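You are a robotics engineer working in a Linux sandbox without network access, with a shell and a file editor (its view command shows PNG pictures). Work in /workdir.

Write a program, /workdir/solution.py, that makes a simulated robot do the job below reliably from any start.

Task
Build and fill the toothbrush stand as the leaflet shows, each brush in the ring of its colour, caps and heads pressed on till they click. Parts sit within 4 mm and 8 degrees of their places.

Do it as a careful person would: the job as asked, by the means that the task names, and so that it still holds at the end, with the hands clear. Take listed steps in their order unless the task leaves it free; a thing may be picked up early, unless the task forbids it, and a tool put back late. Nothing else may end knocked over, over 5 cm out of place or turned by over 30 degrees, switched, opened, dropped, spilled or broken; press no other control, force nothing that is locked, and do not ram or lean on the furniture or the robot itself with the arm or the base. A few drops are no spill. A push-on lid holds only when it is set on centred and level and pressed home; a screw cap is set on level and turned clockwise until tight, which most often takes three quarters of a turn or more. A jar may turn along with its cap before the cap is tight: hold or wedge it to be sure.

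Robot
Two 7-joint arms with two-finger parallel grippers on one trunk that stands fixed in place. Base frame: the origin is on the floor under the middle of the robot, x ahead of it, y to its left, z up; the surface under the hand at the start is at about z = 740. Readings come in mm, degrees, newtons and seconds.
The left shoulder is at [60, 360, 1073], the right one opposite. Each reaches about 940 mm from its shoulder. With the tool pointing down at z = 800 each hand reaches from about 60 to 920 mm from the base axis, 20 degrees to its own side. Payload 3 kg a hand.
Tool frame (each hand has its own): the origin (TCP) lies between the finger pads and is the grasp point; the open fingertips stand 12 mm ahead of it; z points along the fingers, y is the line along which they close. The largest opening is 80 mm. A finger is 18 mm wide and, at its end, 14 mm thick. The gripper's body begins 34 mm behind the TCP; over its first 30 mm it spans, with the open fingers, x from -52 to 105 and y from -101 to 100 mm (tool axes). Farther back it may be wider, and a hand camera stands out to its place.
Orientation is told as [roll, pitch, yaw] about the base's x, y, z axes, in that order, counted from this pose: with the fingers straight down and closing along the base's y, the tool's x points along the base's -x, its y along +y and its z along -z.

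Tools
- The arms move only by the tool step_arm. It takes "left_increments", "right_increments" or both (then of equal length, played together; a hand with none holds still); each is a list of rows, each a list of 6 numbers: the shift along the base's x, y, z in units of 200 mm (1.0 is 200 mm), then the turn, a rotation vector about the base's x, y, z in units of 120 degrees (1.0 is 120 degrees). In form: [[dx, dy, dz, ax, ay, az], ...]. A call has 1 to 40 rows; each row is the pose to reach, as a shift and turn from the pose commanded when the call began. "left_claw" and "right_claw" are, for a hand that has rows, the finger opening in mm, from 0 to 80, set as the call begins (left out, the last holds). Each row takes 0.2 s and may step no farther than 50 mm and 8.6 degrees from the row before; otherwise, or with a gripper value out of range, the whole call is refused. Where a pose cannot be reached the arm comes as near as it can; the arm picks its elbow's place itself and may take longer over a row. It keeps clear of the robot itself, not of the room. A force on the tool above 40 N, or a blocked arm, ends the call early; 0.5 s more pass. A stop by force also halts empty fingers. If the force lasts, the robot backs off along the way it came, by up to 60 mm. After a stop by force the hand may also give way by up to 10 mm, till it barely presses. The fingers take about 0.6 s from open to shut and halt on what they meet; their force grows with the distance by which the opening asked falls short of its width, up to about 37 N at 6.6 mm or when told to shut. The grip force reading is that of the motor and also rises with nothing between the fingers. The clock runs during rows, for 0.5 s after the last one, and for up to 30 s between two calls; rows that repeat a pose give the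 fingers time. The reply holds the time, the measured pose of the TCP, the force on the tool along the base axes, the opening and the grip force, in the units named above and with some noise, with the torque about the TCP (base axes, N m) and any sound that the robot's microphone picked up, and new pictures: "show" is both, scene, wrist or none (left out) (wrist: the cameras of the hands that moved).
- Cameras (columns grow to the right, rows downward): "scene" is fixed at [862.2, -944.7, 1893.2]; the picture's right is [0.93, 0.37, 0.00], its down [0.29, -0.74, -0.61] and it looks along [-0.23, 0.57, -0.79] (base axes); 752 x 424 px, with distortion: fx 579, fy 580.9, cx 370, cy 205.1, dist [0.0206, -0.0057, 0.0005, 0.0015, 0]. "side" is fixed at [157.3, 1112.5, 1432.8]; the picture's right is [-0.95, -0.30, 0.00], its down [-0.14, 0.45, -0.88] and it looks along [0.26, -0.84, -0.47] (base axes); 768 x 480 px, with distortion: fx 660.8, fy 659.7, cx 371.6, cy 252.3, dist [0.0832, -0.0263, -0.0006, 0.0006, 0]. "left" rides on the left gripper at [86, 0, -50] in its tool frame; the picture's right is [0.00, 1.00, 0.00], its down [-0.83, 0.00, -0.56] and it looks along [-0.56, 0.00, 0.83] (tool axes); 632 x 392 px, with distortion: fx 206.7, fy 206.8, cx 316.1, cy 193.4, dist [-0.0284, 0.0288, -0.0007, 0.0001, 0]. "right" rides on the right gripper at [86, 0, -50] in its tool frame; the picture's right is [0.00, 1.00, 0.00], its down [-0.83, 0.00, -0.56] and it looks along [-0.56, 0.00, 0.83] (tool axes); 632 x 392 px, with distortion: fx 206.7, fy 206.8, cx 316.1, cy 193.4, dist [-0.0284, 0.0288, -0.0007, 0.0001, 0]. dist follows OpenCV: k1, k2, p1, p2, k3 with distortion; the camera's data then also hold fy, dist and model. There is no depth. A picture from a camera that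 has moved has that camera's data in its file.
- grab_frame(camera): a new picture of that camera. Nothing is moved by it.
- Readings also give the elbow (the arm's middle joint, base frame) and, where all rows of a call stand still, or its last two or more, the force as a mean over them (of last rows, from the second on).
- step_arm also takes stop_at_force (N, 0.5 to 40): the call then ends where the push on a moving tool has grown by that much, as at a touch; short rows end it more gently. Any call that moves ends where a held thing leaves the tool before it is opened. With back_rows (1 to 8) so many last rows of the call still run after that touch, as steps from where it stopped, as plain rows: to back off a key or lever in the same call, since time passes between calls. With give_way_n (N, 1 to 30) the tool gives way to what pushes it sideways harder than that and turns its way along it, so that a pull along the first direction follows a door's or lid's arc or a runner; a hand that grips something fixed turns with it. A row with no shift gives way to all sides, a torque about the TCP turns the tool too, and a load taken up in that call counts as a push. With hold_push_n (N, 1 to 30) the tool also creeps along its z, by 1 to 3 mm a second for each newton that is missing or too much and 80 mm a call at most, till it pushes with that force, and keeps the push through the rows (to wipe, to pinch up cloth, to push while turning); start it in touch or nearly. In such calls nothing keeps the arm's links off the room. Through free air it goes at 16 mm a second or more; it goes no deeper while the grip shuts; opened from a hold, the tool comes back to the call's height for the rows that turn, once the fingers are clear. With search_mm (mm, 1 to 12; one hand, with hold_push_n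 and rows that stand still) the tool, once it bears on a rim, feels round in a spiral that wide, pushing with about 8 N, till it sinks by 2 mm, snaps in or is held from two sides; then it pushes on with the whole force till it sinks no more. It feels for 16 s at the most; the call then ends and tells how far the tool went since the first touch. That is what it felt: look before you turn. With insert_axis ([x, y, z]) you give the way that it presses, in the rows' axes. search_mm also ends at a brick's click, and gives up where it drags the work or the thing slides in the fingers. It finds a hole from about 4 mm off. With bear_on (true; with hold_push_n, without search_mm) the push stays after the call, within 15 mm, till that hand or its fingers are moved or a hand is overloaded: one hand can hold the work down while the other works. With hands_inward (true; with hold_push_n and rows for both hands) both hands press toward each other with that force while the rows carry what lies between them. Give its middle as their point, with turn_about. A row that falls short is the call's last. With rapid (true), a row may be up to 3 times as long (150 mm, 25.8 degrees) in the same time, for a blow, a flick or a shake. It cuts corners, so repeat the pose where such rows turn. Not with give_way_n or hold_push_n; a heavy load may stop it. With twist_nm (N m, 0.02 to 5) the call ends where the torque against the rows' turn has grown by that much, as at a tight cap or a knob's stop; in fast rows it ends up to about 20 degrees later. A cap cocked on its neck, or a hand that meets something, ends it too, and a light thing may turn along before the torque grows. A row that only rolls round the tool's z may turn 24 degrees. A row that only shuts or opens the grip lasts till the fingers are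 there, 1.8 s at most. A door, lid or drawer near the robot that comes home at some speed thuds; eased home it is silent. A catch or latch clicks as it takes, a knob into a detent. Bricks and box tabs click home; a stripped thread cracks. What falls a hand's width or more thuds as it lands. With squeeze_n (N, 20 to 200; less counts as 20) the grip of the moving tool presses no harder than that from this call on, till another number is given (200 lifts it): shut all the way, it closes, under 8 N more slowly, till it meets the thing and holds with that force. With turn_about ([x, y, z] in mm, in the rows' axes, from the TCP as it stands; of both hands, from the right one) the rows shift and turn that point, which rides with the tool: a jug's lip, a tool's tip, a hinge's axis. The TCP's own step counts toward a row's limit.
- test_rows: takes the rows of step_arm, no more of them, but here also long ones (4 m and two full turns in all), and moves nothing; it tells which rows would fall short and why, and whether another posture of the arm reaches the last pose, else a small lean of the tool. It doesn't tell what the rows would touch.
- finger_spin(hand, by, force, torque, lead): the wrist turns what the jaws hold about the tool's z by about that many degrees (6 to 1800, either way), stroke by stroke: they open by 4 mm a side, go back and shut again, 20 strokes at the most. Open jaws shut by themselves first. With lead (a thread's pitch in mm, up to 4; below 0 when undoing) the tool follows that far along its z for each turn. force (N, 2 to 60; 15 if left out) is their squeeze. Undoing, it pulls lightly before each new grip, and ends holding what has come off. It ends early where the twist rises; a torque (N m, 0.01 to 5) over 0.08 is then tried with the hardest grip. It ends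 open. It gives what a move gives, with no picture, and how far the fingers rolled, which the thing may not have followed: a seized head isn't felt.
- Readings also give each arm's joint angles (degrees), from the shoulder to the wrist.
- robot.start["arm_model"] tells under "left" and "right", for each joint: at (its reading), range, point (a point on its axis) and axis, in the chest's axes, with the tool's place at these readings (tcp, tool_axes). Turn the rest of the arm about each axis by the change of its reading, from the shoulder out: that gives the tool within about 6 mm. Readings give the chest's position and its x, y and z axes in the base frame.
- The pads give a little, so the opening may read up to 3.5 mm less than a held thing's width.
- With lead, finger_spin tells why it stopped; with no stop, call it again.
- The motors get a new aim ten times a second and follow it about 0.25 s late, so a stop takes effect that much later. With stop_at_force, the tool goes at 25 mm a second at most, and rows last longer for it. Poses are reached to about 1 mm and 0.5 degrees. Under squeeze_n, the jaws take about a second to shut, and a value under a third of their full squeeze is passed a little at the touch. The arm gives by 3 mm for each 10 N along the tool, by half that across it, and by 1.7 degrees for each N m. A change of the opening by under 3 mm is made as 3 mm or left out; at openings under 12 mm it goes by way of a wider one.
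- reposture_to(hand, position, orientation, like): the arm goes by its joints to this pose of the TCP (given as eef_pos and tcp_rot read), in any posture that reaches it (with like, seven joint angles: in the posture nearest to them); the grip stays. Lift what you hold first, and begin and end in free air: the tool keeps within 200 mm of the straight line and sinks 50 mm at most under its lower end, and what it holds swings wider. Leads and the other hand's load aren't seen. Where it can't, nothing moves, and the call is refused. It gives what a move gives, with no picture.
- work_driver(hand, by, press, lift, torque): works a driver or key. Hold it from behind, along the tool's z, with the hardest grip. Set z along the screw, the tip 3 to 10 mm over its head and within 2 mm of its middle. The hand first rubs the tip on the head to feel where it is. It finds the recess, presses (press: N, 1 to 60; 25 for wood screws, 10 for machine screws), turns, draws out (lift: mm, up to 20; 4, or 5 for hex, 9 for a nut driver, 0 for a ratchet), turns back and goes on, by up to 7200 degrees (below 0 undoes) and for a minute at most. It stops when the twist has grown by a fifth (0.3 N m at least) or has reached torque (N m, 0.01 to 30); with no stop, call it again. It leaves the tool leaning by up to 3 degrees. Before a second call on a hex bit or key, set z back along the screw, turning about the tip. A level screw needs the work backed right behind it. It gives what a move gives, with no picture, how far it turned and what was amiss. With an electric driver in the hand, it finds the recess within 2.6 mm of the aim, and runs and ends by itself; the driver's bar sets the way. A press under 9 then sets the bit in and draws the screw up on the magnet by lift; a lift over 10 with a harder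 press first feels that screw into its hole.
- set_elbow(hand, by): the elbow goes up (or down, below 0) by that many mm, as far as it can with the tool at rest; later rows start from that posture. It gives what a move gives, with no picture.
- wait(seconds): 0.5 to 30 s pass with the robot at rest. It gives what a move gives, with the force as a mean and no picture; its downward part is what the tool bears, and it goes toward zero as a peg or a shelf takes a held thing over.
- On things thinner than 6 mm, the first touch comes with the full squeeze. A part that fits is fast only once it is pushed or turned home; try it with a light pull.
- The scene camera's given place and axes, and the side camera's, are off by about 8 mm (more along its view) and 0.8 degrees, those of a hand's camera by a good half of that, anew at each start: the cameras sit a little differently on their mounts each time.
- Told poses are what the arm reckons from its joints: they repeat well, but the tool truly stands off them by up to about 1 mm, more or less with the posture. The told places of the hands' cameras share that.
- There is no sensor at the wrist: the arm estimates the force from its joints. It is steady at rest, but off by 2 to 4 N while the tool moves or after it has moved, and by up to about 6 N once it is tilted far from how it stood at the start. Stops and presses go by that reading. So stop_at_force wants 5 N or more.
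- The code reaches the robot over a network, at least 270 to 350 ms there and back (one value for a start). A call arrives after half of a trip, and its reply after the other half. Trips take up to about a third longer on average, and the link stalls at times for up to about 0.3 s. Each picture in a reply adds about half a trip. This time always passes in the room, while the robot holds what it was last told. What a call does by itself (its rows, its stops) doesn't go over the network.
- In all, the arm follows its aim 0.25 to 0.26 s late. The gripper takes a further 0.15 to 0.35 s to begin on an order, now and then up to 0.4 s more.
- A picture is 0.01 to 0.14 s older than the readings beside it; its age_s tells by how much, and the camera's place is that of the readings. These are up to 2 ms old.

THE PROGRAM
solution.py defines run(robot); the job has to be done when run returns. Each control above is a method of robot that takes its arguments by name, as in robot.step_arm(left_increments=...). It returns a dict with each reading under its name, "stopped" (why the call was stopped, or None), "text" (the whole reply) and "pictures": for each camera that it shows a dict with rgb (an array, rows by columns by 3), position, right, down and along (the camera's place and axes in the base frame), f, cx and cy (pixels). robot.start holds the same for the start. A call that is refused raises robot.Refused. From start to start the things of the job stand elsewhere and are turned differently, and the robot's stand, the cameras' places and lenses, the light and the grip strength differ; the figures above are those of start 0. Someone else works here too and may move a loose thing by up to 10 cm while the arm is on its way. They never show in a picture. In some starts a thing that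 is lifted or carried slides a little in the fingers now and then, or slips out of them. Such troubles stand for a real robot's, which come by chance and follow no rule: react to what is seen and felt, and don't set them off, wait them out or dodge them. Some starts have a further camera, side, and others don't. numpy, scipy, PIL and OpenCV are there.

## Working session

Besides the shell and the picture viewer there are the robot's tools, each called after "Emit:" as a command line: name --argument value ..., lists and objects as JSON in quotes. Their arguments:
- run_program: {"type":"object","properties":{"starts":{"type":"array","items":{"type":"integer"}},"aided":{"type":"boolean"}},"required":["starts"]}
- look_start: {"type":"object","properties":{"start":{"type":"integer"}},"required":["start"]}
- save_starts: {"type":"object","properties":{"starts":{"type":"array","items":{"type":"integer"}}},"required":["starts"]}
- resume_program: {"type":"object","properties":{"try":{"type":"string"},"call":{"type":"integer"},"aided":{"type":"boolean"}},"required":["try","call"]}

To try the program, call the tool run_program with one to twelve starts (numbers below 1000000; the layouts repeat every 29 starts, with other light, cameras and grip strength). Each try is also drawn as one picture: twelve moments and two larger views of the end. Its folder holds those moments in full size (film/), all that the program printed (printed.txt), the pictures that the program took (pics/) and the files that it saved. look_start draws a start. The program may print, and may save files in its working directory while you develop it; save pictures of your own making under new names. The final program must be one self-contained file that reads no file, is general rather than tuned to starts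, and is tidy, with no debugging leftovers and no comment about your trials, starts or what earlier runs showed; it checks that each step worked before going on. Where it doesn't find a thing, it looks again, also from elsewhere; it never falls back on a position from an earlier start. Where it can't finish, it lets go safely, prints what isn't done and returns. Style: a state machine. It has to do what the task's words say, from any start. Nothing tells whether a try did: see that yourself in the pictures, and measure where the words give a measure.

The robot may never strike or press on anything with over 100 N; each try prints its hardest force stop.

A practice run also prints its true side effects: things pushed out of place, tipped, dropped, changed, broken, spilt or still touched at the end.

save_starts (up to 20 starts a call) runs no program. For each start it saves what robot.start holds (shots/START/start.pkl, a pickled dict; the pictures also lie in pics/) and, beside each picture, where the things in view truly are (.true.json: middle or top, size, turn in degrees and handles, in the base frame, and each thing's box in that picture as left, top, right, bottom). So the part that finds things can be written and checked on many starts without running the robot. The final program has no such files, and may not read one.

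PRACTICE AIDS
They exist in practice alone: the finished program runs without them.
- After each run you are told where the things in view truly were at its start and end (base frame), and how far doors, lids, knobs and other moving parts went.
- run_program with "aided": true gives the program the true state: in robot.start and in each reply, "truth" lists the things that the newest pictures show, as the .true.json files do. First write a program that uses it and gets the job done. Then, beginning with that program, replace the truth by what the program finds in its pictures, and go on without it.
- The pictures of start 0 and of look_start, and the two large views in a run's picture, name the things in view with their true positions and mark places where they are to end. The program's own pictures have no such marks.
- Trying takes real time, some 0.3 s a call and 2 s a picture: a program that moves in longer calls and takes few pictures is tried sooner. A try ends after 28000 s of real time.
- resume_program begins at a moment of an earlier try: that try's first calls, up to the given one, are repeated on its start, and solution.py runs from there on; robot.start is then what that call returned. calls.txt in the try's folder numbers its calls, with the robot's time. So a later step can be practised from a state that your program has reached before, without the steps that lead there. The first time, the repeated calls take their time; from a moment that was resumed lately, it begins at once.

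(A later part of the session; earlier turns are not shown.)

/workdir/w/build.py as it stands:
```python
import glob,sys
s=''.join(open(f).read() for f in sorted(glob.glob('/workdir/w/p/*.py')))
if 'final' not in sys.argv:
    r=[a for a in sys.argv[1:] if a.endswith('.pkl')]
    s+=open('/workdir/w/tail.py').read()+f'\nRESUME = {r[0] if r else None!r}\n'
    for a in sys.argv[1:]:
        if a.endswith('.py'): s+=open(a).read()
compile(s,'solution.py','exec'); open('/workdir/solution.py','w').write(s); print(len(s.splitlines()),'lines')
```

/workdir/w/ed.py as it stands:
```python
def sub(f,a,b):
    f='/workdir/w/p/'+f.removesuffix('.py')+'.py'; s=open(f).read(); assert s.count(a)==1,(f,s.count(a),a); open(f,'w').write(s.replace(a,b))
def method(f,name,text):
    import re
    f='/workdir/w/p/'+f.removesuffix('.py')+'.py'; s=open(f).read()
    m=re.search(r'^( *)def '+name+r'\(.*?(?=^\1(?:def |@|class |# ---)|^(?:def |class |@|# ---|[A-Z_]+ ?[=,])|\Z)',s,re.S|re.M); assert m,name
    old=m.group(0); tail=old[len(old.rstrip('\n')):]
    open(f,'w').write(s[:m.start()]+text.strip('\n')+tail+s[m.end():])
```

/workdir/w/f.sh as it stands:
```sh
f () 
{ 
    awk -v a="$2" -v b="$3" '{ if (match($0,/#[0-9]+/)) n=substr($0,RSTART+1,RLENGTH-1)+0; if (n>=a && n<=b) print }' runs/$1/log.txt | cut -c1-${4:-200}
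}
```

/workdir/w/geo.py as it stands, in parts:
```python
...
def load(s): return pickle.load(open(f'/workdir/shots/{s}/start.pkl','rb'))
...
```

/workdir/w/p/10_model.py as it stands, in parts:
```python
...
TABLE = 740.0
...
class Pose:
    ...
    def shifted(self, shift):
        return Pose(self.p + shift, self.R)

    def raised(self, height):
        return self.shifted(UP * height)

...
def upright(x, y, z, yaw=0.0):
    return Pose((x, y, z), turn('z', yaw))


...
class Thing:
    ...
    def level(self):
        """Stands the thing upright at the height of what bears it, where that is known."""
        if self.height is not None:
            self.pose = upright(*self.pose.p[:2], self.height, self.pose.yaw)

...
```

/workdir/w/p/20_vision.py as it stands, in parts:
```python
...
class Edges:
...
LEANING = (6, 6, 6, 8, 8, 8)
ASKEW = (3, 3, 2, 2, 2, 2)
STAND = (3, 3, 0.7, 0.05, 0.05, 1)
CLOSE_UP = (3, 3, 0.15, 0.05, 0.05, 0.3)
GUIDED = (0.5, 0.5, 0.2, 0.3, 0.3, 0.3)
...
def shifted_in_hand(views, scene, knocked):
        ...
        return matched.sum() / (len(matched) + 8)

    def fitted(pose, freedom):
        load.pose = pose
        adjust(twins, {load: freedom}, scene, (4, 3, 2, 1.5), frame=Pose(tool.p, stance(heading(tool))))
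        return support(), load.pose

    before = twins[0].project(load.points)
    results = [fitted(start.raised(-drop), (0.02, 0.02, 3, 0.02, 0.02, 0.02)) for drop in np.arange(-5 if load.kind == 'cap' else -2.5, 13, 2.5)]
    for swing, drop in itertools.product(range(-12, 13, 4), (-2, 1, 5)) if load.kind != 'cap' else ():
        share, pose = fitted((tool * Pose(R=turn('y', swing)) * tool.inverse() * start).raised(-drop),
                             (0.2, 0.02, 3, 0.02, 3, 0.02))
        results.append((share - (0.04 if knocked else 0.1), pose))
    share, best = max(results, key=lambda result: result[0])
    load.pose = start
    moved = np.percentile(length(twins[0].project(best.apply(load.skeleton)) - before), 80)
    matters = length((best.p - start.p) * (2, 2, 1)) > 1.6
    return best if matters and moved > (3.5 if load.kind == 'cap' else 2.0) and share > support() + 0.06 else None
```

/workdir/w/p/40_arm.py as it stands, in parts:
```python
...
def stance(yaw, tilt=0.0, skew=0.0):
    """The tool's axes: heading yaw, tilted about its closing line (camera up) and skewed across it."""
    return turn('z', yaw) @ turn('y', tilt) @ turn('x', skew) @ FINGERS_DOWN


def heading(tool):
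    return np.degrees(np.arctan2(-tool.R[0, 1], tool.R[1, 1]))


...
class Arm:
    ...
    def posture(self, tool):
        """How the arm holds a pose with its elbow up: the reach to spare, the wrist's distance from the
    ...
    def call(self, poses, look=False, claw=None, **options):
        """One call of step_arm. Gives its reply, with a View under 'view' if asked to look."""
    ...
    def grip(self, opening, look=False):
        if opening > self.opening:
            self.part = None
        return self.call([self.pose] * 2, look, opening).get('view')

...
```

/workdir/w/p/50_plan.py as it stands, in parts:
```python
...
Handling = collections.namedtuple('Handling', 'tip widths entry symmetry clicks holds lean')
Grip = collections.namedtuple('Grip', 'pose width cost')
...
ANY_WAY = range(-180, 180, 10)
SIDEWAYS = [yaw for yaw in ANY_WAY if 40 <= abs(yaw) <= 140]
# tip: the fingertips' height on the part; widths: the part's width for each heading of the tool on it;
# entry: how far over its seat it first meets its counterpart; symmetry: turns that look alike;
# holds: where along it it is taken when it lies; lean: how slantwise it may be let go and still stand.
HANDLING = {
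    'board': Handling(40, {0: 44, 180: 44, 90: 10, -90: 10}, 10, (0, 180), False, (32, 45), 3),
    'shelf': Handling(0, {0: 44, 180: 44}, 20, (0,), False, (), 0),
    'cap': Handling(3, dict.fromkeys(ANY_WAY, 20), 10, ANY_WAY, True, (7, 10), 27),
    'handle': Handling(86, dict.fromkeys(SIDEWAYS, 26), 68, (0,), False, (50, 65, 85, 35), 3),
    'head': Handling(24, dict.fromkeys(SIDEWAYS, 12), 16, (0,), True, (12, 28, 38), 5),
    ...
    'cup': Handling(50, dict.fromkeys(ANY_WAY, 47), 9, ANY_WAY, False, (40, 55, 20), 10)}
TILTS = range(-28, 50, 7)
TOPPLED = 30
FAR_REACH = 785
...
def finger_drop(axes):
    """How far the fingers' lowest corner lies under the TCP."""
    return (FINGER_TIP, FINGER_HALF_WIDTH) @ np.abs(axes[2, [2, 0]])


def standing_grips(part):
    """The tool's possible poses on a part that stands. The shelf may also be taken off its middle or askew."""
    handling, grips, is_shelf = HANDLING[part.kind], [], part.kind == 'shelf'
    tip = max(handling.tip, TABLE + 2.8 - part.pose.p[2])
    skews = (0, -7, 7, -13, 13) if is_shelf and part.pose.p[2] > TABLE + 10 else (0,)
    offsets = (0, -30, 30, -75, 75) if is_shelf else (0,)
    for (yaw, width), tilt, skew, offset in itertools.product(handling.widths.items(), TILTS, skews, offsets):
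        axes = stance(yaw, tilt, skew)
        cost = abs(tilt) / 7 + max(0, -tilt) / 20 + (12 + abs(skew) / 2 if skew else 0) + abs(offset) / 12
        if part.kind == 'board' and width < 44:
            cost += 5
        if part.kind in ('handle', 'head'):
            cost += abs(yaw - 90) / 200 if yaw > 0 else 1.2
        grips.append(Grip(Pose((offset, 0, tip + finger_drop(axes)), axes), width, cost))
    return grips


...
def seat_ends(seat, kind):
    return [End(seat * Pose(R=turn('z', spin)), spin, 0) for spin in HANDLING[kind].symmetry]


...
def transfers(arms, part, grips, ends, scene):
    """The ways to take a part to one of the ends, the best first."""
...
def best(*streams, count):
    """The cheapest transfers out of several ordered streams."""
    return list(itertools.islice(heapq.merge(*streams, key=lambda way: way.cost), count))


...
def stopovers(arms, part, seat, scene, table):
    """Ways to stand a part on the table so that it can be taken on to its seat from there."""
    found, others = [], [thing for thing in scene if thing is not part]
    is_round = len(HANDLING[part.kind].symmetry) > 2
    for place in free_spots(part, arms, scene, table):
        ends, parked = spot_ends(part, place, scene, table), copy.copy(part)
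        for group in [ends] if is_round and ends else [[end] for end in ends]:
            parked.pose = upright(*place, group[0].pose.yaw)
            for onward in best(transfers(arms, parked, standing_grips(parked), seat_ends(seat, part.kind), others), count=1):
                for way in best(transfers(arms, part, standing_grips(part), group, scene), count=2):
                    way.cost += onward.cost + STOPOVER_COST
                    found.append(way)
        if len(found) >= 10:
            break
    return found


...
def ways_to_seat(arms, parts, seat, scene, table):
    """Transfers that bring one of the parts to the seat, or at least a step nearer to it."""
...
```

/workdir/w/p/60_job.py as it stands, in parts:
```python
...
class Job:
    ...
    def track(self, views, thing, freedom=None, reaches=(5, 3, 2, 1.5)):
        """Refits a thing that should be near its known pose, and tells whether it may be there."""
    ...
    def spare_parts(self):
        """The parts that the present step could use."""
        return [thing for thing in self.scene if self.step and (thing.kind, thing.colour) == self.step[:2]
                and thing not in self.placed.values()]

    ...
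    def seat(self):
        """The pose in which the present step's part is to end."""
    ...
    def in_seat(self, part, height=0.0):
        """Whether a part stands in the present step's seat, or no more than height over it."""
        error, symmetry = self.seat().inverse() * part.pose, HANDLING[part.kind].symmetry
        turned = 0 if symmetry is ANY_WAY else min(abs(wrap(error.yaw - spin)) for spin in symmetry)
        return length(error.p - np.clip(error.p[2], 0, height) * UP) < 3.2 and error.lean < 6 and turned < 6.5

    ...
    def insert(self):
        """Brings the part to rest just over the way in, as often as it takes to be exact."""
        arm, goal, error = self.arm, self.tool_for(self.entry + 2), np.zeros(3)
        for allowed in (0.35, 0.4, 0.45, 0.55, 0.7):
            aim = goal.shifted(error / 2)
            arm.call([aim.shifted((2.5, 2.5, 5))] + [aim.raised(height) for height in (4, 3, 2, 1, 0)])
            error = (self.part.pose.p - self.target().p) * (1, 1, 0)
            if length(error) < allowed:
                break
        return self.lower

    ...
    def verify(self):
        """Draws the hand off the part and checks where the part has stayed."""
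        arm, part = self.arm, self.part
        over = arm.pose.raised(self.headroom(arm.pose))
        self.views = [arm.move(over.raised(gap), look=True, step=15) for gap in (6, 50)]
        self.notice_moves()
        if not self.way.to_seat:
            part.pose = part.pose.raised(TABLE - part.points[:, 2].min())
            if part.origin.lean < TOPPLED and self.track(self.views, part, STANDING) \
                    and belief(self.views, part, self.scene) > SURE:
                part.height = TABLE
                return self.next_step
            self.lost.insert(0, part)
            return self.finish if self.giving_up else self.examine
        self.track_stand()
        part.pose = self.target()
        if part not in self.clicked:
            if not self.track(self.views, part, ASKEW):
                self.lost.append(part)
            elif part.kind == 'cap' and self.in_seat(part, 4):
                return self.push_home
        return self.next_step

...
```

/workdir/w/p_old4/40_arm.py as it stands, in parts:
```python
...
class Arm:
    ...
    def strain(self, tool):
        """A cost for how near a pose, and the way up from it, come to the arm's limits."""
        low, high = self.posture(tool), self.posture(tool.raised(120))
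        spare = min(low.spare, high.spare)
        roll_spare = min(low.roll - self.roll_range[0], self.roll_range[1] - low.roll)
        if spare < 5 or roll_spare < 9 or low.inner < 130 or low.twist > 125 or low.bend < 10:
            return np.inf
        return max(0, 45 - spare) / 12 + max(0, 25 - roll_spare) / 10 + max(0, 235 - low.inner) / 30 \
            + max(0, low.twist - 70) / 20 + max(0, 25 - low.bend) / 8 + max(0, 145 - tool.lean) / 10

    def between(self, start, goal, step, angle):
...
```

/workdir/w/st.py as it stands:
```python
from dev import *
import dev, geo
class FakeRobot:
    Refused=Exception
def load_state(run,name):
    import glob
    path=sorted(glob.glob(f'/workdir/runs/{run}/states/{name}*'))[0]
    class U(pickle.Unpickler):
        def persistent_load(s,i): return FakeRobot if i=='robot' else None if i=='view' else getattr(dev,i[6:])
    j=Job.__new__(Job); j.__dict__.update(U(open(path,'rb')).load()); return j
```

```bash
cd /workdir/w; cat > /tmp/e.py <<'E'
import sys; sys.path.insert(0,'/workdir/w')
from ed import *
method('50_plan','standing_grips','''
def standing_grips(part, rough=False):
    """The tool's possible poses on a part that stands. The shelf may be taken off its middle and,
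    for a rough move that does not end in its seat, askew."""
    handling, grips = HANDLING[part.kind], []
    tip = max(handling.tip, TABLE + 2.8 - part.pose.p[2])
    tilts, skews, offsets = TILTS, (0,), (0,)
    if part.kind == 'shelf':
        tilts, offsets = SHELF_TILTS, (0, -30, 30, -75, 75)
        skews = (0, -7, 7, -13, 13) if rough and part.pose.p[2] > TABLE + 10 else (0,)
    for (yaw, width), tilt, skew, offset in itertools.product(handling.widths.items(), tilts, skews, offsets):
        axes = stance(yaw, tilt, skew)
        cost = abs(tilt) / 7 + max(0, -tilt) / 20 + (8 + abs(skew) / 2 if skew else 0) + abs(offset) / 12
        if part.kind == 'board' and width < 44:
            cost += 5
        if part.kind in ('handle', 'head'):
            cost += abs(yaw - 90) / 200 if yaw > 0 else 1.2 if handling.clicks else 3
        grips.append(Grip(Pose((offset, 0, tip + finger_drop(axes)), axes), width, cost))
    return grips
''')
sub('50_plan',"TILTS = range(-28, 50, 7)\n","TILTS, SHELF_TILTS = range(-28, 50, 7), range(-14, 36, 7)\n")
sub('50_plan',"best(transfers(arms, part, standing_grips(part), group, scene), count=2)","best(transfers(arms, part, standing_grips(part, True), group, scene), count=2)")
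sub('50_plan',"SIDEWAYS = [yaw for yaw in ANY_WAY if 40 <= abs(yaw) <= 140]\n","SIDEWAYS = [yaw for yaw in ANY_WAY if 40 <= abs(yaw) <= 140]\nOFF_THE_BUTTON = [yaw for yaw in ANY_WAY if 50 <= yaw <= 130 or -140 <= yaw <= -40]\n")
sub('50_plan',"Handling(86, dict.fromkeys(SIDEWAYS, 26)","Handling(86, dict.fromkeys(OFF_THE_BUTTON, 26)")
sub('40_arm',"""max(0, 25 - roll_spare) / 10 \\
            + max(0, 235 - low.inner) / 30""","""max(0, 25 - roll_spare) / 10 \\
            + max(0, 60 - roll_spare) * max(0, 420 - low.inner) / 1200 + max(0, 235 - low.inner) / 30""")
sub('40_arm',"""/ 30 + max(0, low.twist - 70) / 20 \\
            + max(0, 25 - low.bend)""","""/ 30 \\
            + max(0, low.twist - 70) / 20 + max(0, 25 - low.bend)""")
sub('20_vision',"ASKEW = (3, 3, 2, 2, 2, 2)\n","ASKEW = (3, 3, 2, 2, 2, 2)\nLET_GO = (3, 3, 2, 2, 2, 8)\n")
sub('20_vision',"""    results = [fitted(start.raised(-drop), (0.02, 0.02, 3, 0.02, 0.02, 0.02)) for drop in np.arange(-5 if load.kind == 'cap' else -2.5, 13, 2.5)]
""","""    drops = np.arange(-5, 13, 2.5) if load.kind in ('cap', 'shelf') else np.arange(-2.5, 21, 2.5)
    results = [fitted(start.raised(-drop), (0.02, 0.02, 3, 0.02, 0.02, 0.02)) for drop in drops]
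""")
sub('60_job',"if not self.track(self.views, part, ASKEW):","if not self.track(self.views, part, LET_GO):")
sub('60_job',"error.lean < 6 and turned < 6.5","error.lean < 6 and turned < 5")
sub('60_job',"""            arm.call([aim.shifted((2.5, 2.5, 5))] + [aim.raised(height) for height in (4, 3, 2, 1, 0)])
""","""            arm.call([aim.shifted((2.5, 2.5, 5))] + [aim.raised(height) for height in (4, 3, 2, 1, 0)], stop_at_force=12)
            if arm.stopped or arm.pose.p[2] > aim.p[2] + 2:
                return self.missed
""")
E
python3 /tmp/e.py; cat t10.py; (python3 t10.py 0 1 2 3 4 5 6 7 8 9 10 11 12 13 14 > o1.txt 2>&1 & python3 t10.py 15 16 17 18 19 20 21 22 23 24 25 26 27 28 > o2.txt 2>&1; wait); cat o1.txt o2.txt | cut -c1-210
```

```text
from dev import *
import geo
class R: pass
LF={(s%29):[d for d in pickle.load(open(f'det{s}.pkl','rb')) if d[0]=='leaflet'][0] for s in range(100,112)}
class FT:
    def __init__(s,xs): s.low,s.high=np.array([xs-50,-700.]),np.array([xs+670,700.])
    def room(s,p): return np.minimum(p[:,:2]-s.low,s.high-(200,0)-p[:,:2]).min(1)
def setup(s):
    r=R(); r.start=geo.load(s); arms=[Arm(r,'left'),Arm(r,'right')]; S=from_truth(geo.truth(s))
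    if s in LF: S.append(Thing('leaflet',Pose(LF[s][2],LF[s][3])))
    return arms,S,FT(min(t.pose.p[0] for t in S))
if __name__=='__main__':
  for s in map(int,sys.argv[1:]):
    arms,S,table=setup(s); t0=time.time()
    base=[t for t in S if t.kind=='base'][0]; done=[]; line=''
    for k,c,place in STEPS:
        seat=base.pose*Pose(place); P=[t for t in S if (t.kind,t.colour)==(k,c) and t not in done]
        if not P: line+=' ?'; continue
        W=sorted(ways_to_seat(arms,P,seat,S,table),key=lambda w:w.cost); w=W[0] if W else None; p=w.part if w else P[0]
        line+=f' {k[:2]}'+(f'{"" if w.to_seat else "*"}{w.arm.name[0].upper()}{w.cost:.0f}' if w else '!!!')
        p.pose=seat; done.append(p)
    print(s,line,round(time.time()-t0),flush=True)
0  boR1 boL1 shL1 caL7 caL4 haR2 haR4 haR3 haR4 heR3 heR3 heR3 heR3 tiL4 diR2 cuL2 cuL3 17
1  boR0 boL0 shL3 caR4 caL4 haR2 haR4 haR2 haR2 heR3 heR3 heR2 heR2 tiR4 diR2 cuR2 cuL2 18
2  boL0 boL1 shL0 caR4 caL6 haR2 haR4 haR2 haR2 heR4 heR2 heR2 heR3 tiR5 diR1 cuL2 cuL2 17
3  boR1 boR2 shL1 caL4 caL6 haR2 haR4 haR2 haR2 heR3 heR3 heR2 heR3 tiR4 diL1 cuL1 cuL3 17
4  boR1 boL1 shL0 caR4 caR6 haR3 haR4 haR2 haR3 heR3 heR3 heR4 heR3 tiR4 diL1 cuL1 cuL2 19
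5  boR1 boL1 shL0 caL4 caL5 haR3 haR4 haR2 haR5 heR3 heR2 heR5 heR6 tiR3 diR1 cuR2 cuL2 15
6  boR1 boL1 shL5 caR5 caL5 haR2 haR4 haR2 haR2 heR3 heR3 heR5 heR3 tiL3 diR1 cuL1 cuL2 16
7  boL11 boR10 sh!!! caL9 caR7 haR14 haR14 haR5 haR4 heR12 heR6 heR6 heR5 tiR3 diR1 cuL2 cuR2 31
8  boL0 boL4 shL3 caR5 caR5 haR2 haR4 haR2 haR2 heR3 heR2 heR1 heR2 tiR3 diR1 cuL2 cuL2 16
9  boR1 boR1 shL0 caR5 caL6 haR2 haR4 haR2 haR2 heR3 heR2 heR1 heR2 tiR4 diR3 cuL2 cuL5 17
10  boR1 boR2 shL1 caL5 caR7 haR2 haR4 haR2 haR2 heR3 heR2 heR2 heR2 tiR5 diR1 cuL2 cuL3 18
11  boR2 boR1 shL1 caR5 caL6 haR3 haR4 haR2 haR2 heR4 heR2 heR2 heR2 tiR3 diR1 cuL3 cuR2 18
12  boL1 boL1 shL0 caR5 caL6 haR2 haR4 haR2 haR2 heR3 heR2 heR1 heR2 tiR3 diL1 cuR2 cuL2 18
13  boR4 boL0 shL0 caR6 caR4 haR3 haR4 haR2 haR2 heR3 heR2 heR2 heR2 tiL4 diL1 cuL5 cuL1 19
14  boR1 boL2 shL0 caR5 caL5 haR2 haR4 haR2 haR2 heR3 heR2 heR1 heR2 tiR4 diR3 cuL2 cuR3 20
15  boL0 boR1 shL7 caL5 caR6 haR2 haR4 haR2 haR2 heR3 heR2 heR1 heR2 tiR3 diR1 cuR2 cuR2 17
16  boR1 boL1 shL0 caL5 caR7 haR2 haR4 haR2 haR2 heR3 heR2 heR2 heR2 tiR3 diR1 cuL2 cuR2 19
17  boL0 boL4 shL0 caL5 caR5 haR3 haR4 haR2 haR2 heR3 heR2 heR1 heR2 tiR3 diR1 cuL2 cuL2 16
18  boL0 boL1 shL0 caL5 caL5 haR3 haR4 haR2 haR3 heR3 heR3 heR2 heR2 tiR5 diL1 cuL2 cuL3 21
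19  boR5 boR1 sh*L10 caL7 caR5 haR4 haR4 haR2 haR2 heR4 heR2 heR1 heR2 tiR3 diR1 cuL1 cuR2 16
20  boL0 boL0 shL1 caR6 caL7 haR3 haR6 haR2 haR5 heR3 heR2 heR2 heR4 ti*R13 diR2 cuR2 cuL4 41
21  boL1 boL1 shL0 caL6 caL8 haR7 haR5 haR2 haR2 heL4 heR3 heL2 heR2 tiR3 diL1 cuL2 cuL2 17
22  boL2 boL4 shL1 caR5 caR8 haR2 haR4 haR2 haR2 heR3 heR2 heR2 heR2 tiL4 diL2 cuR2 cuR4 20
23  boL0 boL0 shL0 caL4 caR5 haR2 haR4 haR2 haR2 heR4 heR2 heR1 heR3 tiL3 diR1 cuL2 cuL3 18
24  boL0 boL1 shL1 caL6 caL19 haR2 haR4 haR2 haR2 heR3 heR2 heR2 heR2 tiR3 diR1 cuL1 cuR2 27
25  boL3 boL1 shL0 caL6 caL6 haR2 haR4 haR2 haR2 heR3 heR2 heR2 heR2 tiL4 diR3 cuL2 cuL2 18
26  boL0 boL0 shL0 caL4 caL5 haR2 haR4 haR2 haR2 heR3 heR2 heR1 heR2 tiR3 diR1 cuL2 cuL2 15
27  boL0 boL3 shL2 caL5 caL6 haR2 haR4 haR2 haR2 heR3 heR2 heR1 heR2 tiL4 diR1 cuL2 cuL3 16
28  boL0 boR8 shL1 caL6 caR8 haR4 haR5 haR2 haR2 heR4 heR2 heR3 heR2 tiR3 diR1 cuL2 cuR2 17
```

```bash
cd /workdir/w; cat > t23.py <<'E'
from st import *
j=load_state(sys.argv[1],sys.argv[2]); t0=time.time()
for t in j.base.group: t.level()
W=sorted(ways_to_seat(j.arms,j.spare_parts(),j.seat(),j.obstacles,j.table),key=lambda w:w.cost)
print(len(W),time.time()-t0,j.seat().p)
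for w in W[:8]:
    a=w.part.pose*w.grip.pose; b=w.end.pose*w.grip.pose
    print(w.arm.name,'%.1f'%w.cost,w.end.spin,w.end.pose.p,'yaw %.0f'%w.end.pose.yaw,'grip',w.grip.pose.p,'h%.0f/%.0f'%(heading(a),180-a.lean),'spare %.0f %.0f'%(w.arm.posture(a).spare,w.arm.posture(b).spare))
p=j.spare_parts()[0]; p.pose=upright(600,0,740,-90)
for w in best(transfers(j.arms,p,standing_grips(p),seat_ends(j.seat(),p.kind),j.obstacles),count=5):
    b=w.end.pose*w.grip.pose; print(w.arm.name,'%.1f'%w.cost,w.grip.pose.p,'h%.0f/%.0f'%(heading(b),180-b.lean),w.arm.posture(b),w.arm.posture(b.raised(120)).spare)
E
python3 t23.py 020_start152 0092_plan
```

```text
6 2.913303852081299 [ 810.59 -104.47  806.  ]
left 39.4 None [770. 210. 747.] yaw -90 grip [ 0.    0.   12.31] h-93/7 spare 10 94
left 40.2 None [770. 210. 747.] yaw -90 grip [ 0.    0.   13.31] h87/10 spare 10 98
left 42.1 None [560. 390. 747.] yaw -90 grip [ 0.    0.   13.31] h87/10 spare 10 305
left 42.2 None [560. 390. 747.] yaw -90 grip [ 0.    0.   14.12] h88/16 spare 9 294
left 42.9 None [560. 390. 747.] yaw 90 grip [ 0.    0.   12.31] h87/7 spare 10 270
left 42.9 None [560. 390. 747.] yaw 90 grip [ 0.    0.   12.31] h-93/7 spare 10 270
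right 10.3 [30.    0.   17.97] h-84/28 Posture(spare=26.391550686430946, inner=690.5750129521957, twist=np.float64(32.23128730704069), bend=np.float64(60.6831901716048), roll=np.float64(-78.64885017158234), heading=np.float64(-83.60660127237855)) 27.993343323851263
right 10.3 [30.   0.  17.6] h-84/21 Posture(spare=26.448113947159072, inner=690.9454484523292, twist=np.float64(24.3156473570673), bend=np.float64(59.39098736967673), roll=np.float64(-83.89721866939846), heading=np.float64(-83.60660127237853)) 26.390375239255263
right 10.3 [75.   0.  15.2] h96/0 Posture(spare=25.735023939571875, inner=692.2232364005953, twist=np.float64(0.002750349477464324), bend=np.float64(60.222378153920445), roll=np.float64(82.97957880077658), heading=np.float64(96.39339872762146)) 23.093243604870167
right 11.2 [30.    0.   17.01] h-84/14 Posture(spare=25.282955520939822, inner=692.3969188010899, twist=np.float64(16.145542368785343), bend=np.float64(59.16108156622326), roll=np.float64(-89.45208999804532), heading=np.float64(-83.60660127237855)) 23.914697361621734
right 11.5 [75.   0.  16.2] h96/7 Posture(spare=28.155133387593878, inner=689.7439307442016, twist=np.float64(8.096207654385257), bend=np.float64(59.06170187123633), roll=np.float64(88.45478305967066), heading=np.float64(96.39339872762146)) 25.797046480711742
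```

```bash
cd /workdir/w; python3 build.py
```

```text
2061 lines
```

Emit:
run_program --starts '[181,164,165,169,173,210]'

```text
start 181: the program ran to its end; ended at 638 s after 238 calls; force stops 0; side effects: none; picture: runs/021_start181/film.png
truly, at the start (base frame, mm): bamboo base middle [808.0, -97.0, 753.0], turned -84.0 degrees; side board middle [667.0, 252.0, 784.0], turned -95.0 degrees; rinsing cup middle [582.0, 25.0, 775.0], turned 85.0 degrees; side board middle [662.0, 192.0, 784.0], turned -95.0 degrees; rinsing cup middle [550.0, 194.0, 775.0], turned 67.0 degrees; brush shelf middle [870.0, 286.0, 762.0], turned -93.0 degrees; pink brush handle middle [768.0, -428.0, 810.0], turned -94.0 degrees; green brush handle middle [776.0, -328.0, 810.0], turned -94.0 degrees; blue brush handle middle [765.0, -478.0, 810.0], turned -94.0 degrees; orange brush handle middle [772.0, -378.0, 810.0], turned -94.0 degrees; toothpaste dispenser middle [538.0, -205.0, 789.0], turned 115.0 degrees; sand timer middle [650.0, 3.0, 774.0], turned 136.0 degrees; pin cap middle [704.0, 81.0, 747.0], turned -28.0 degrees; pin cap middle [668.0, 388.0, 747.0], turned -32.0 degrees; pink brush head middle [722.0, -374.0, 778.0], turned -94.0 degrees; green brush head middle [715.0, -474.0, 778.0], turned -94.0 degrees
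truly, at the end (base frame, mm): bamboo base middle [771.0, -110.0, 753.0], turned -84.0 degrees; side board middle [824.0, -227.0, 787.0], turned -84.0 degrees; rinsing cup middle [582.0, 25.0, 775.0], turned 85.0 degrees; side board middle [798.0, 15.0, 787.0], turned -84.0 degrees; rinsing cup middle [550.0, 194.0, 775.0], turned 67.0 degrees; brush shelf middle [812.0, -105.0, 811.0], turned -84.0 degrees; pink brush handle middle [803.0, -28.0, 812.0], turned -84.0 degrees; green brush handle middle [809.0, -80.0, 812.0], turned -85.0 degrees; blue brush handle middle [736.0, -428.0, 772.0], turned 176.0 degrees; orange brush handle middle [772.0, -378.0, 810.0], turned -92.0 degrees; toothpaste dispenser middle [538.0, -205.0, 789.0], turned 115.0 degrees; sand timer middle [650.0, 3.0, 774.0], turned 136.0 degrees; pin cap middle [824.0, -227.0, 823.0], turned -42.0 degrees; pin cap middle [798.0, 15.0, 823.0], turned -125.0 degrees; pink brush head middle [722.0, -374.0, 778.0], turned -93.0 degrees; green brush head middle [713.0, -474.0, 778.0], turned -94.0 degrees
find #37 None base [808.5 ; plan #77 board ; missed #93 board height 9.7 e; missed #101 board height 10.0 ; plan #120 shelf ; slipped #218 handle ; find #220 handle blue handle ; plan #235 handle ; plan #237 handle ; give_up #237 handle ; Not done: blue handle, orange handle, pink head, green head, blue head, orange head, timer, dispenser, cup, cup.
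| placed 7 calls 238 cpu 63

start 164: the program ran to its end; ended at 966 s after 379 calls; force stops 0; side effects: none; picture: runs/021_start164/film.png
truly, at the start (base frame, mm): bamboo base middle [709.0, -100.0, 753.0], turned -110.0 degrees; side board middle [617.0, 165.0, 784.0], turned -84.0 degrees; rinsing cup middle [517.0, 120.0, 775.0], turned 89.0 degrees; side board middle [623.0, 106.0, 784.0], turned -84.0 degrees; rinsing cup middle [589.0, 265.0, 775.0], turned 123.0 degrees; brush shelf middle [741.0, 210.0, 762.0], turned -85.0 degrees; pink brush handle middle [725.0, -477.0, 810.0], turned -87.0 degrees; green brush handle middle [720.0, -377.0, 810.0], turned -87.0 degrees; blue brush handle middle [727.0, -527.0, 810.0], turned -87.0 degrees; orange brush handle middle [723.0, -427.0, 810.0], turned -87.0 degrees; toothpaste dispenser middle [514.0, -48.0, 789.0], turned -110.0 degrees; sand timer middle [577.0, -324.0, 774.0], turned 132.0 degrees; pin cap middle [508.0, 205.0, 747.0], turned -49.0 degrees; pin cap middle [608.0, 352.0, 747.0], turned 18.0 degrees; pink brush head middle [672.0, -429.0, 778.0], turned -87.0 degrees; green brush head middle [677.0, -529.0, 778.0], turned -87.0 degrees
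truly, at the end (base frame, mm): bamboo base middle [709.0, -100.0, 753.0], turned -110.0 degrees; side board middle [705.0, -228.0, 787.0], turned -110.0 degrees; rinsing cup middle [642.0, -178.0, 793.0], turned 93.0 degrees; side board middle [788.0, 1.0, 787.0], turned -110.0 degrees; rinsing cup middle [708.0, 2.0, 793.0], turned 144.0 degrees; brush shelf middle [747.0, -114.0, 811.0], turned -110.0 degrees; pink brush handle middle [774.0, -41.0, 812.0], turned -110.0 degrees; green brush handle middle [755.0, -90.0, 812.0], turned -111.0 degrees; blue brush handle middle [738.0, -138.0, 812.0], turned -107.0 degrees; orange brush handle middle [721.0, -187.0, 812.0], turned -110.0 degrees; toothpaste dispenser middle [685.0, -62.0, 797.0], turned -108.0 degrees; sand timer middle [667.0, -114.0, 782.0], turned 28.0 degrees; pin cap middle [705.0, -228.0, 823.0], turned -56.0 degrees; pin cap middle [788.0, 1.0, 823.0], turned -84.0 degrees; pink brush head middle [772.0, -40.0, 892.0], turned -109.0 degrees; green brush head middle [754.0, -89.0, 892.0], turned -110.0 degrees
plan #82 shelf ; find #107 cap cap [607.7 3; plan #122 cap ; shift #201 handle; shift #237 head; The stand is built and filled.
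| placed 17 calls 379 cpu 99

start 165: the program ran to its end; ended at 863 s after 302 calls; force stops 0; side effects: none; picture: runs/021_start165/film.png
truly, at the start (base frame, mm): bamboo base middle [724.0, 8.0, 753.0], turned 80.0 degrees; side board middle [581.0, 301.0, 784.0], turned -77.0 degrees; rinsing cup middle [569.0, -76.0, 775.0], turned -25.0 degrees; side board middle [594.0, 242.0, 784.0], turned -77.0 degrees; rinsing cup middle [512.0, 84.0, 775.0], turned 176.0 degrees; brush shelf middle [768.0, 352.0, 762.0], turned -84.0 degrees; pink brush handle middle [800.0, -370.0, 810.0], turned -106.0 degrees; green brush handle middle [828.0, -273.0, 810.0], turned -106.0 degrees; blue brush handle middle [786.0, -418.0, 810.0], turned -106.0 degrees; orange brush handle middle [814.0, -322.0, 810.0], turned -106.0 degrees; toothpaste dispenser middle [601.0, -215.0, 789.0], turned -40.0 degrees; sand timer middle [703.0, -173.0, 774.0], turned 101.0 degrees; pin cap middle [486.0, 277.0, 747.0], turned -17.0 degrees; pin cap middle [496.0, 144.0, 747.0], turned 74.0 degrees; pink brush head middle [766.0, -308.0, 778.0], turned -106.0 degrees; green brush head middle [738.0, -404.0, 778.0], turned -106.0 degrees
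truly, at the end (base frame, mm): bamboo base middle [724.0, 8.0, 753.0], turned 80.0 degrees; side board middle [707.0, 135.0, 787.0], turned -100.0 degrees; rinsing cup middle [569.0, -76.0, 775.0], turned -25.0 degrees; side board middle [663.0, -105.0, 787.0], turned -100.0 degrees; rinsing cup middle [512.0, 84.0, 775.0], turned 176.0 degrees; brush shelf middle [685.0, 15.0, 811.0], turned 80.0 degrees; pink brush handle middle [671.0, -62.0, 812.0], turned 83.0 degrees; green brush handle middle [681.0, -10.0, 812.0], turned 80.0 degrees; blue brush handle middle [690.0, 40.0, 812.0], turned 80.0 degrees; orange brush handle middle [698.0, 91.0, 812.0], turned 80.0 degrees; toothpaste dispenser middle [601.0, -215.0, 789.0], turned -40.0 degrees; sand timer middle [871.0, -130.0, 752.0], turned -59.0 degrees; pin cap middle [663.0, -105.0, 823.0], turned 43.0 degrees; pin cap middle [707.0, 135.0, 823.0], turned 75.0 degrees; pink brush head middle [672.0, -63.0, 892.0], turned 80.0 degrees; green brush head middle [682.0, -10.0, 892.0], turned 80.0 degrees
plan #283 timer ; back_off #293 timer ; set_down #294 timer ; give_up #295 timer ; set_down #295 timer ; give_up #296 timer ; Not done: timer, dispenser, cup, cup.
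| placed 13 calls 302 cpu 106

start 169: the program ran to its end; ended at 973 s after 373 calls; force stops 0; side effects: none; picture: runs/021_start169/film.png
truly, at the start (base frame, mm): bamboo base middle [630.0, -47.0, 753.0], turned 2.0 degrees; side board middle [595.0, 187.0, 784.0], turned -87.0 degrees; rinsing cup middle [505.0, 251.0, 775.0], turned 50.0 degrees; side board middle [598.0, 127.0, 784.0], turned -87.0 degrees; rinsing cup middle [645.0, 335.0, 775.0], turned 115.0 degrees; brush shelf middle [768.0, 284.0, 762.0], turned -90.0 degrees; pink brush handle middle [679.0, -301.0, 810.0], turned -102.0 degrees; green brush handle middle [699.0, -203.0, 810.0], turned -102.0 degrees; blue brush handle middle [669.0, -350.0, 810.0], turned -102.0 degrees; orange brush handle middle [689.0, -252.0, 810.0], turned -102.0 degrees; toothpaste dispenser middle [772.0, -171.0, 789.0], turned -2.0 degrees; sand timer middle [775.0, -278.0, 774.0], turned 116.0 degrees; pin cap middle [925.0, 289.0, 747.0], turned 106.0 degrees; pin cap middle [739.0, 79.0, 747.0], turned -1.0 degrees; pink brush head middle [640.0, -242.0, 778.0], turned -102.0 degrees; green brush head middle [620.0, -340.0, 778.0], turned -102.0 degrees
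truly, at the end (base frame, mm): bamboo base middle [630.0, -47.0, 753.0], turned 2.0 degrees; side board middle [507.0, -11.0, 787.0], turned 2.0 degrees; rinsing cup middle [727.0, -80.0, 793.0], turned 47.0 degrees; side board middle [751.0, -3.0, 787.0], turned -178.0 degrees; rinsing cup middle [536.0, -86.0, 793.0], turned -172.0 degrees; brush shelf middle [629.0, -6.0, 811.0], turned 2.0 degrees; pink brush handle middle [551.0, -9.0, 812.0], turned 1.0 degrees; green brush handle middle [603.0, -7.0, 812.0], turned 0.0 degrees; blue brush handle middle [655.0, -6.0, 812.0], turned 4.0 degrees; orange brush handle middle [708.0, -5.0, 812.0], turned 7.0 degrees; toothpaste dispenser middle [604.0, -83.0, 797.0], turned -40.0 degrees; sand timer middle [659.0, -82.0, 782.0], turned 117.0 degrees; pin cap middle [751.0, -3.0, 823.0], turned 78.0 degrees; pin cap middle [507.0, -11.0, 823.0], turned 0.0 degrees; pink brush head middle [551.0, -10.0, 892.0], turned 1.0 degrees; green brush head middle [603.0, -8.0, 892.0], turned 1.0 degrees
shift #162 handle; plan #292 dispenser ; shift #301 dispenser; find #318 cup cup [644.4 3; plan #332 cup ; The stand is built and filled.
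| placed 17 calls 373 cpu 115

start 173: the program ran to its end; ended at 765 s after 317 calls; force stops 0; side effects: none; picture: runs/021_start173/film.png
truly, at the start (base frame, mm): bamboo base middle [683.0, -32.0, 753.0], turned -83.0 degrees; side board middle [665.0, 267.0, 784.0], turned -80.0 degrees; rinsing cup middle [493.0, 94.0, 775.0], turned 33.0 degrees; side board middle [675.0, 208.0, 784.0], turned -80.0 degrees; rinsing cup middle [575.0, 223.0, 775.0], turned -7.0 degrees; brush shelf middle [782.0, 318.0, 762.0], turned -100.0 degrees; pink brush handle middle [813.0, -372.0, 810.0], turned -103.0 degrees; green brush handle middle [835.0, -274.0, 810.0], turned -103.0 degrees; blue brush handle middle [802.0, -420.0, 810.0], turned -103.0 degrees; orange brush handle middle [824.0, -323.0, 810.0], turned -103.0 degrees; toothpaste dispenser middle [596.0, -363.0, 789.0], turned -166.0 degrees; sand timer middle [690.0, -328.0, 774.0], turned 4.0 degrees; pin cap middle [824.0, 149.0, 747.0], turned -121.0 degrees; pin cap middle [517.0, 176.0, 747.0], turned 150.0 degrees; pink brush head middle [775.0, -312.0, 778.0], turned -103.0 degrees; green brush head middle [753.0, -409.0, 778.0], turned -103.0 degrees
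truly, at the end (base frame, mm): bamboo base middle [683.0, -32.0, 753.0], turned -83.0 degrees; side board middle [739.0, -148.0, 787.0], turned -83.0 degrees; rinsing cup middle [493.0, 94.0, 775.0], turned 33.0 degrees; side board middle [708.0, 94.0, 787.0], turned -83.0 degrees; rinsing cup middle [575.0, 223.0, 775.0], turned -7.0 degrees; brush shelf middle [723.0, -27.0, 811.0], turned -83.0 degrees; pink brush handle middle [714.0, 51.0, 812.0], turned -84.0 degrees; green brush handle middle [489.0, -187.0, 753.0], turned -140.0 degrees; blue brush handle middle [727.0, -53.0, 812.0], turned -83.0 degrees; orange brush handle middle [734.0, -105.0, 812.0], turned -83.0 degrees; toothpaste dispenser middle [596.0, -363.0, 789.0], turned -166.0 degrees; sand timer middle [690.0, -328.0, 774.0], turned 4.0 degrees; pin cap middle [708.0, 94.0, 823.0], turned -35.0 degrees; pin cap middle [739.0, -148.0, 823.0], turned 101.0 degrees; pink brush head middle [713.0, 51.0, 892.0], turned -83.0 degrees; green brush head middle [540.0, -249.0, 753.0], turned -141.0 degrees
plan #125 cap ; shift #135 cap; set_down #135 cap ; plan #143 cap ; shift #274 head; missed #288 head height -11.8; shift #290 head; shift #292 head; back_off #295 head ; set_down #296 head ; back_off #299 head ; set_down #300 head ; plan #314 head ; plan #316 head ; give_up #316 head ; Not done: green head, blue head, orange head, timer, dispenser, cup, cup.
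| placed 10 calls 317 cpu 107

start 210: the program ran to its end; ended at 228 s after 82 calls; force stops 0; side effects: none; picture: runs/021_start210/film.png
truly, at the start (base frame, mm): bamboo base middle [808.0, -97.0, 753.0], turned -84.0 degrees; side board middle [667.0, 252.0, 784.0], turned -95.0 degrees; rinsing cup middle [582.0, 25.0, 775.0], turned 85.0 degrees; side board middle [662.0, 192.0, 784.0], turned -95.0 degrees; rinsing cup middle [550.0, 195.0, 775.0], turned 67.0 degrees; brush shelf middle [870.0, 286.0, 762.0], turned -93.0 degrees; pink brush handle middle [769.0, -428.0, 810.0], turned -94.0 degrees; green brush handle middle [776.0, -328.0, 810.0], turned -94.0 degrees; blue brush handle middle [765.0, -477.0, 810.0], turned -94.0 degrees; orange brush handle middle [772.0, -378.0, 810.0], turned -94.0 degrees; toothpaste dispenser middle [538.0, -205.0, 789.0], turned 115.0 degrees; sand timer middle [650.0, 3.0, 774.0], turned 136.0 degrees; pin cap middle [704.0, 81.0, 747.0], turned -28.0 degrees; pin cap middle [668.0, 388.0, 747.0], turned -32.0 degrees; pink brush head middle [722.0, -374.0, 778.0], turned -94.0 degrees; green brush head middle [715.0, -474.0, 778.0], turned -94.0 degrees
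truly, at the end (base frame, mm): bamboo base middle [777.0, -110.0, 753.0], turned -88.0 degrees; side board middle [812.0, 14.0, 787.0], turned -88.0 degrees; rinsing cup middle [582.0, 25.0, 775.0], turned 85.0 degrees; side board middle [822.0, -231.0, 787.0], turned -88.0 degrees; rinsing cup middle [550.0, 195.0, 775.0], turned 67.0 degrees; brush shelf middle [870.0, 286.0, 762.0], turned -93.0 degrees; pink brush handle middle [769.0, -428.0, 810.0], turned -94.0 degrees; green brush handle middle [776.0, -328.0, 810.0], turned -94.0 degrees; blue brush handle middle [765.0, -477.0, 810.0], turned -94.0 degrees; orange brush handle middle [772.0, -378.0, 810.0], turned -94.0 degrees; toothpaste dispenser middle [538.0, -205.0, 789.0], turned 115.0 degrees; sand timer middle [650.0, 3.0, 774.0], turned 136.0 degrees; pin cap middle [704.0, 81.0, 747.0], turned -28.0 degrees; pin cap middle [668.0, 388.0, 747.0], turned -32.0 degrees; pink brush head middle [722.0, -374.0, 778.0], turned -94.0 degrees; green brush head middle [715.0, -474.0, 778.0], turned -94.0 degrees
find #40 None base [808.4 ; plan #81 shelf ; give_up #81 shelf ; Not done: shelf, cap, cap, pink handle, green handle, blue handle, orange handle, pink head, green head, blue head, orange head, timer, dispenser, cup, cup.
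| placed 2 calls 82 cpu 25
```

```bash
cd /workdir; . w/f.sh; f 021_start165 270 302 200 | grep -v "^  fit base\|^  search\|fit shelf"
```

```text
== approach #270 ('timer', 'white', 28) timer right cost 13.2 spin None end [480. 170. 747.] tilt 0>0
   #271 t770 r n22 [ 702.3 -162.1  944.9] h-15/1 e[ 0.1 -0.6  0.4] 0.4 F[-1.5, -0.6, -0.5] w44.5 q3:-1    
   #272 t771 r n5 [ 702.9 -172.8  882.2] h-22/0 e[ 0.5  0.3 -0.2] 0.3 F[-0.8, 0.6, -1.4] w44.5 q3:-2    LOOK
  fit timer v1 d(tool)[0.12, 0.15, 0.0] r[ 0. -0.  0.] -> [ 702.3 -172.9  740. ] y-12.1 l0.0 q0.79/115 c0.81
   #273 t773 r n3 [ 702.5 -172.8  830. ] h-22/0 e[ 0.2  0.1 -0.4] 0.2 F[-0.5, 0.1, -0.3] w44.5 q3:-2    LOOK
  fit timer v2 d(tool)[-0.06, 0.08, -0.02] r[ 0. -0. -0.] -> [ 702.4 -172.8  740. ] y-12.1 l0.0 q0.82/231 c0.83
== grasp #273 ('timer', 'white', 28) 
   #274 t775 r n1 [ 702.6 -173.3  826.3] h-22/0 e[ 0.2 -0.5  0.3] 0.2 F[-0.8, -1.5, -0.2] w44.5 q3:-2    
   #275 t777 r n7 [ 701.8 -172.   803. ] h-22/0 e[-0.6  0.8  0.6] 0.3 F[-2.2, 1.0, 0.7] w44.5 q3:-2 {'stop_at_force': 10}   
   #276 t778 r n1 [ 701.8 -172.   803. ] h-22/0 e[0. 0. 0.] 0.0 F[-2.2, 0.9, 0.6] w44.5 q3:-2    LOOK
  fit timer v1 d(tool)[0.38, 0.44, -0.01] r[-0. -0.  0.] -> [ 702.2 -172.3  740. ] y-12.1 l0.0 q0.85/120 c0.78
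  fit timer v3 d(tool)[-0.28, -0.24, -0.01] r[-0. -0.  0.] -> [ 702.4 -172.6  740. ] y-12.1 l0.0 q0.82/351 c0.81
   #277 t780 r n2 [ 701.8 -172.   803. ] h-22/0 e[0. 0. 0.] 0.0 F[-2.3, 1.1, 0.8] w22.6 q3:-2    LOOK
  fit timer v1 d(tool)[-0.01, 0.14, -0.0] r[-0. -0.  0.] -> [ 702.5 -172.5  740. ] y-12.1 l0.0 q0.78/84 c0.82
== carry #277 ('timer', 'white', 28) 
   #278 t788 r n31 [478.9 169.7 849.5] h-10/0 e[-0.4 -0.6 -0.5] 0.2 F[-0.5, 1.4, -0.6] w22.6 q3:8    LOOK
   #279 t790 r n1 [479.5 170.7 824.9] h-10/0 e[0.2 0.4 0.9] 0.1 F[0.4, 0.2, -0.4] w22.6 q3:8    
== lower #279 ('timer', 'white', 28) height 14.9 err(tool) [ -0.3   0.4 -14.9] heard False
   #280 t795 r n24 [480.1 171.2 802.8] h-10/0 e[0.6 0.5 5.8] 0.1 F[-2.2, -0.9, -0.8] w22.6 q3:7 {'stop_at_force': 8}  23 (right hand): the force on the tool changed by as much as 
== release #280 ('timer', 'white', 28) height -7.2 err(tool) [-0.8  1.   7.2] heard False
   #281 t797 r n2 [479.3 170.6 802.8] h-10/0 e[-0.8 -0.6  0. ] 0.0 F[-1.9, -0.2, -1.7] w43.7 q3:7    
== verify #281 ('timer', 'white', 28) 
   #282 t799 r n4 [479.4 170.1 835.4] h-10/0 e[ 0.1 -0.5 -0. ] 0.1 F[-0.4, -0.2, -2.3] w43.7 q3:8    LOOK
   #283 t801 r n4 [479.4 170.9 879.2] h-10/0 e[ 0.1  0.3 -0.2] 0.1 F[-0.7, 0.0, -0.4] w43.7 q3:8    LOOK
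  fit timer v2 d(tool)[0.23, -0.53, 0.0] r[0.  0.  3.4] -> [479.7 169.5 740. ] y-3.4 l0.0 q0.86/226 c0.80
== next_step #283 ('timer', 'white', 28) 
== plan #283 ('timer', 'white', 28) 
   #284 t811 r n23 [ 540.1 -740.1 1060.2] h-30/0 e[ 0.1 -0.1  0.2] 0.2 F[-1.0, 1.5, -0.7] w43.7 q3:-31    
== approach #285 ('timer', 'white', 28) timer left cost 7.1 spin -80 end [764.   28.4 748. ] tilt 7>7
   #286 t816 l n22 [487.  237.6 905.1] h-140/6 e[ 0.1 -0.4  0.5] 0.3 F[0.6, -0.4, -0.9] w43.7 q3:2    
   #287 t818 l n6 [479.1 169.5 883. ] h-163/7 e[-0.6 -0.  -0.4] 0.4 F[1.4, 1.7, -2.0] w43.7 q3:7    LOOK
  fit timer v1 d(tool)[0.25, 0.33, -0.03] r[ 0.  0. -0.] -> [480.  169.3 740. ] y-3.4 l0.0 q0.84/113 c0.81
   #288 t820 l n3 [480.6 169.4 831.3] h-163/7 e[ 0.6  0.1 -0.1] 0.1 F[0.0, -1.8, -0.8] w43.7 q3:7    LOOK
  fit timer v2 d(tool)[0.13, 0.09, -0.05] r[ 0.  0. -0.] -> [480.2 169.2 740. ] y-3.4 l0.0 q0.82/230 c0.80
== grasp #288 ('timer', 'white', 28) 
   #289 t822 l n1 [480.4 169.5 827.8] h-163/7 e[0.2 0.3 0.5] 0.1 F[-0.3, -0.6, -1.0] w43.7 q3:7    
   #290 t824 l n7 [479.8 169.4 803. ] h-163/7 e[-0.4  0.2 -0.4] 0.1 F[-0.7, -0.4, -0.9] w43.7 q3:7 {'stop_at_force': 10}   
   #291 t825 l n1 [479.8 169.4 803.1] h-163/7 e[0.  0.  0.1] 0.1 F[-0.7, -0.4, -1.0] w43.7 q3:7    LOOK
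  fit timer v1 d(tool)[0.04, 0.14, 0.01] r[ 0. -0. -0.] -> [480.3 169.1 740. ] y-3.4 l0.0 q0.58/118 c0.80
  fit timer v3 d(tool)[-0.01, -0.06, -0.02] r[ 0. -0. -0.] -> [480.2 169.2 740. ] y-3.4 l0.0 q0.75/348 c0.80
   #292 t828 l n2 [479.8 169.4 803.1] h-163/7 e[0. 0. 0.] 0.0 F[-0.5, -0.5, -1.0] w22.6 q3:7    LOOK
  fit timer v1 d(tool)[-0.02, 0.04, 0.0] r[-0.  -0.   0.1] -> [480.2 169.1 740. ] y-3.4 l0.0 q0.60/82 c0.76
== carry #292 ('timer', 'white', 28) 
   #293 t834 l n30 [ 756.8   31.5 1023.3] h-160/7 e[ -6.8   2.9 162.2] 0.2 F[0.5, 1.6, -1.7] w22.6 q3:7    LOOK
== back_off #293 ('timer', 'white', 28) 
   #294 t836 l n2 [ 754.9   31.9 1032.2] h-160/7 e[ -1.9   0.4 -31.1] 0.0 F[0.4, 0.3, 0.5] w22.6 q3:8    
== set_down #294 ('timer', 'white', 28) 
   #295 t837 l n1 [ 754.8   31.9 1032.4] h-160/7 e[-0.1  0.   0.2] 0.0 F[0.4, 0.3, 0.1] w22.6 q3:8    
== give_up #295 ('timer', 'white', 28) 
== set_down #295 ('timer', 'white', 28) 
   #296 t838 l n1 [ 754.8   31.9 1032.4] h-160/7 e[0. 0. 0.] 0.0 F[0.4, 0.3, 0.3] w22.6 q3:8    
== give_up #296 ('timer', 'white', 28) 
   #297 t847 l n40 [754.6  32.1 873.1] h-160/7 e[-0.2  0.2 -0.5] 0.0 F[1.8, -1.2, -0.4] w22.6 q3:7 {'stop_at_force': 8}   
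   #298 t852 l n19 [755.   31.9 820.6] h-160/7 e[ 0.2  0.  22.5] 0.0 F[0.1, -1.9, -1.1] w22.6 q3:7 {'stop_at_force': 8}  16 (left hand): the force on the tool changed by as much as  
   #299 t853 l n2 [755.   31.9 820.6] h-160/7 e[0. 0. 0.] 0.0 F[0.2, -1.9, -1.1] w43.7 q3:7    
   #300 t855 l n3 [754.5  32.6 940.2] h-160/7 e[-0.5  0.7 -0.4] 0.2 F[-0.8, -1.6, -1.9] w43.7 q3:8    
== finish #300 ('timer', 'white', 28) 
   #301 t861 l n24 [ 566.1  655.4 1048.3] h7/1 e[0.4 0.3 0.3] 0.3 F[0.2, -0.4, -0.5] w43.7 q3:-25    
   #302 t863 l n5 [ 539.8  739.4 1059.9] h30/0 e[-0.2 -0.6 -0.1] 0.4 F[0.7, -1.3, -1.3] w43.7 q3:-33    
```

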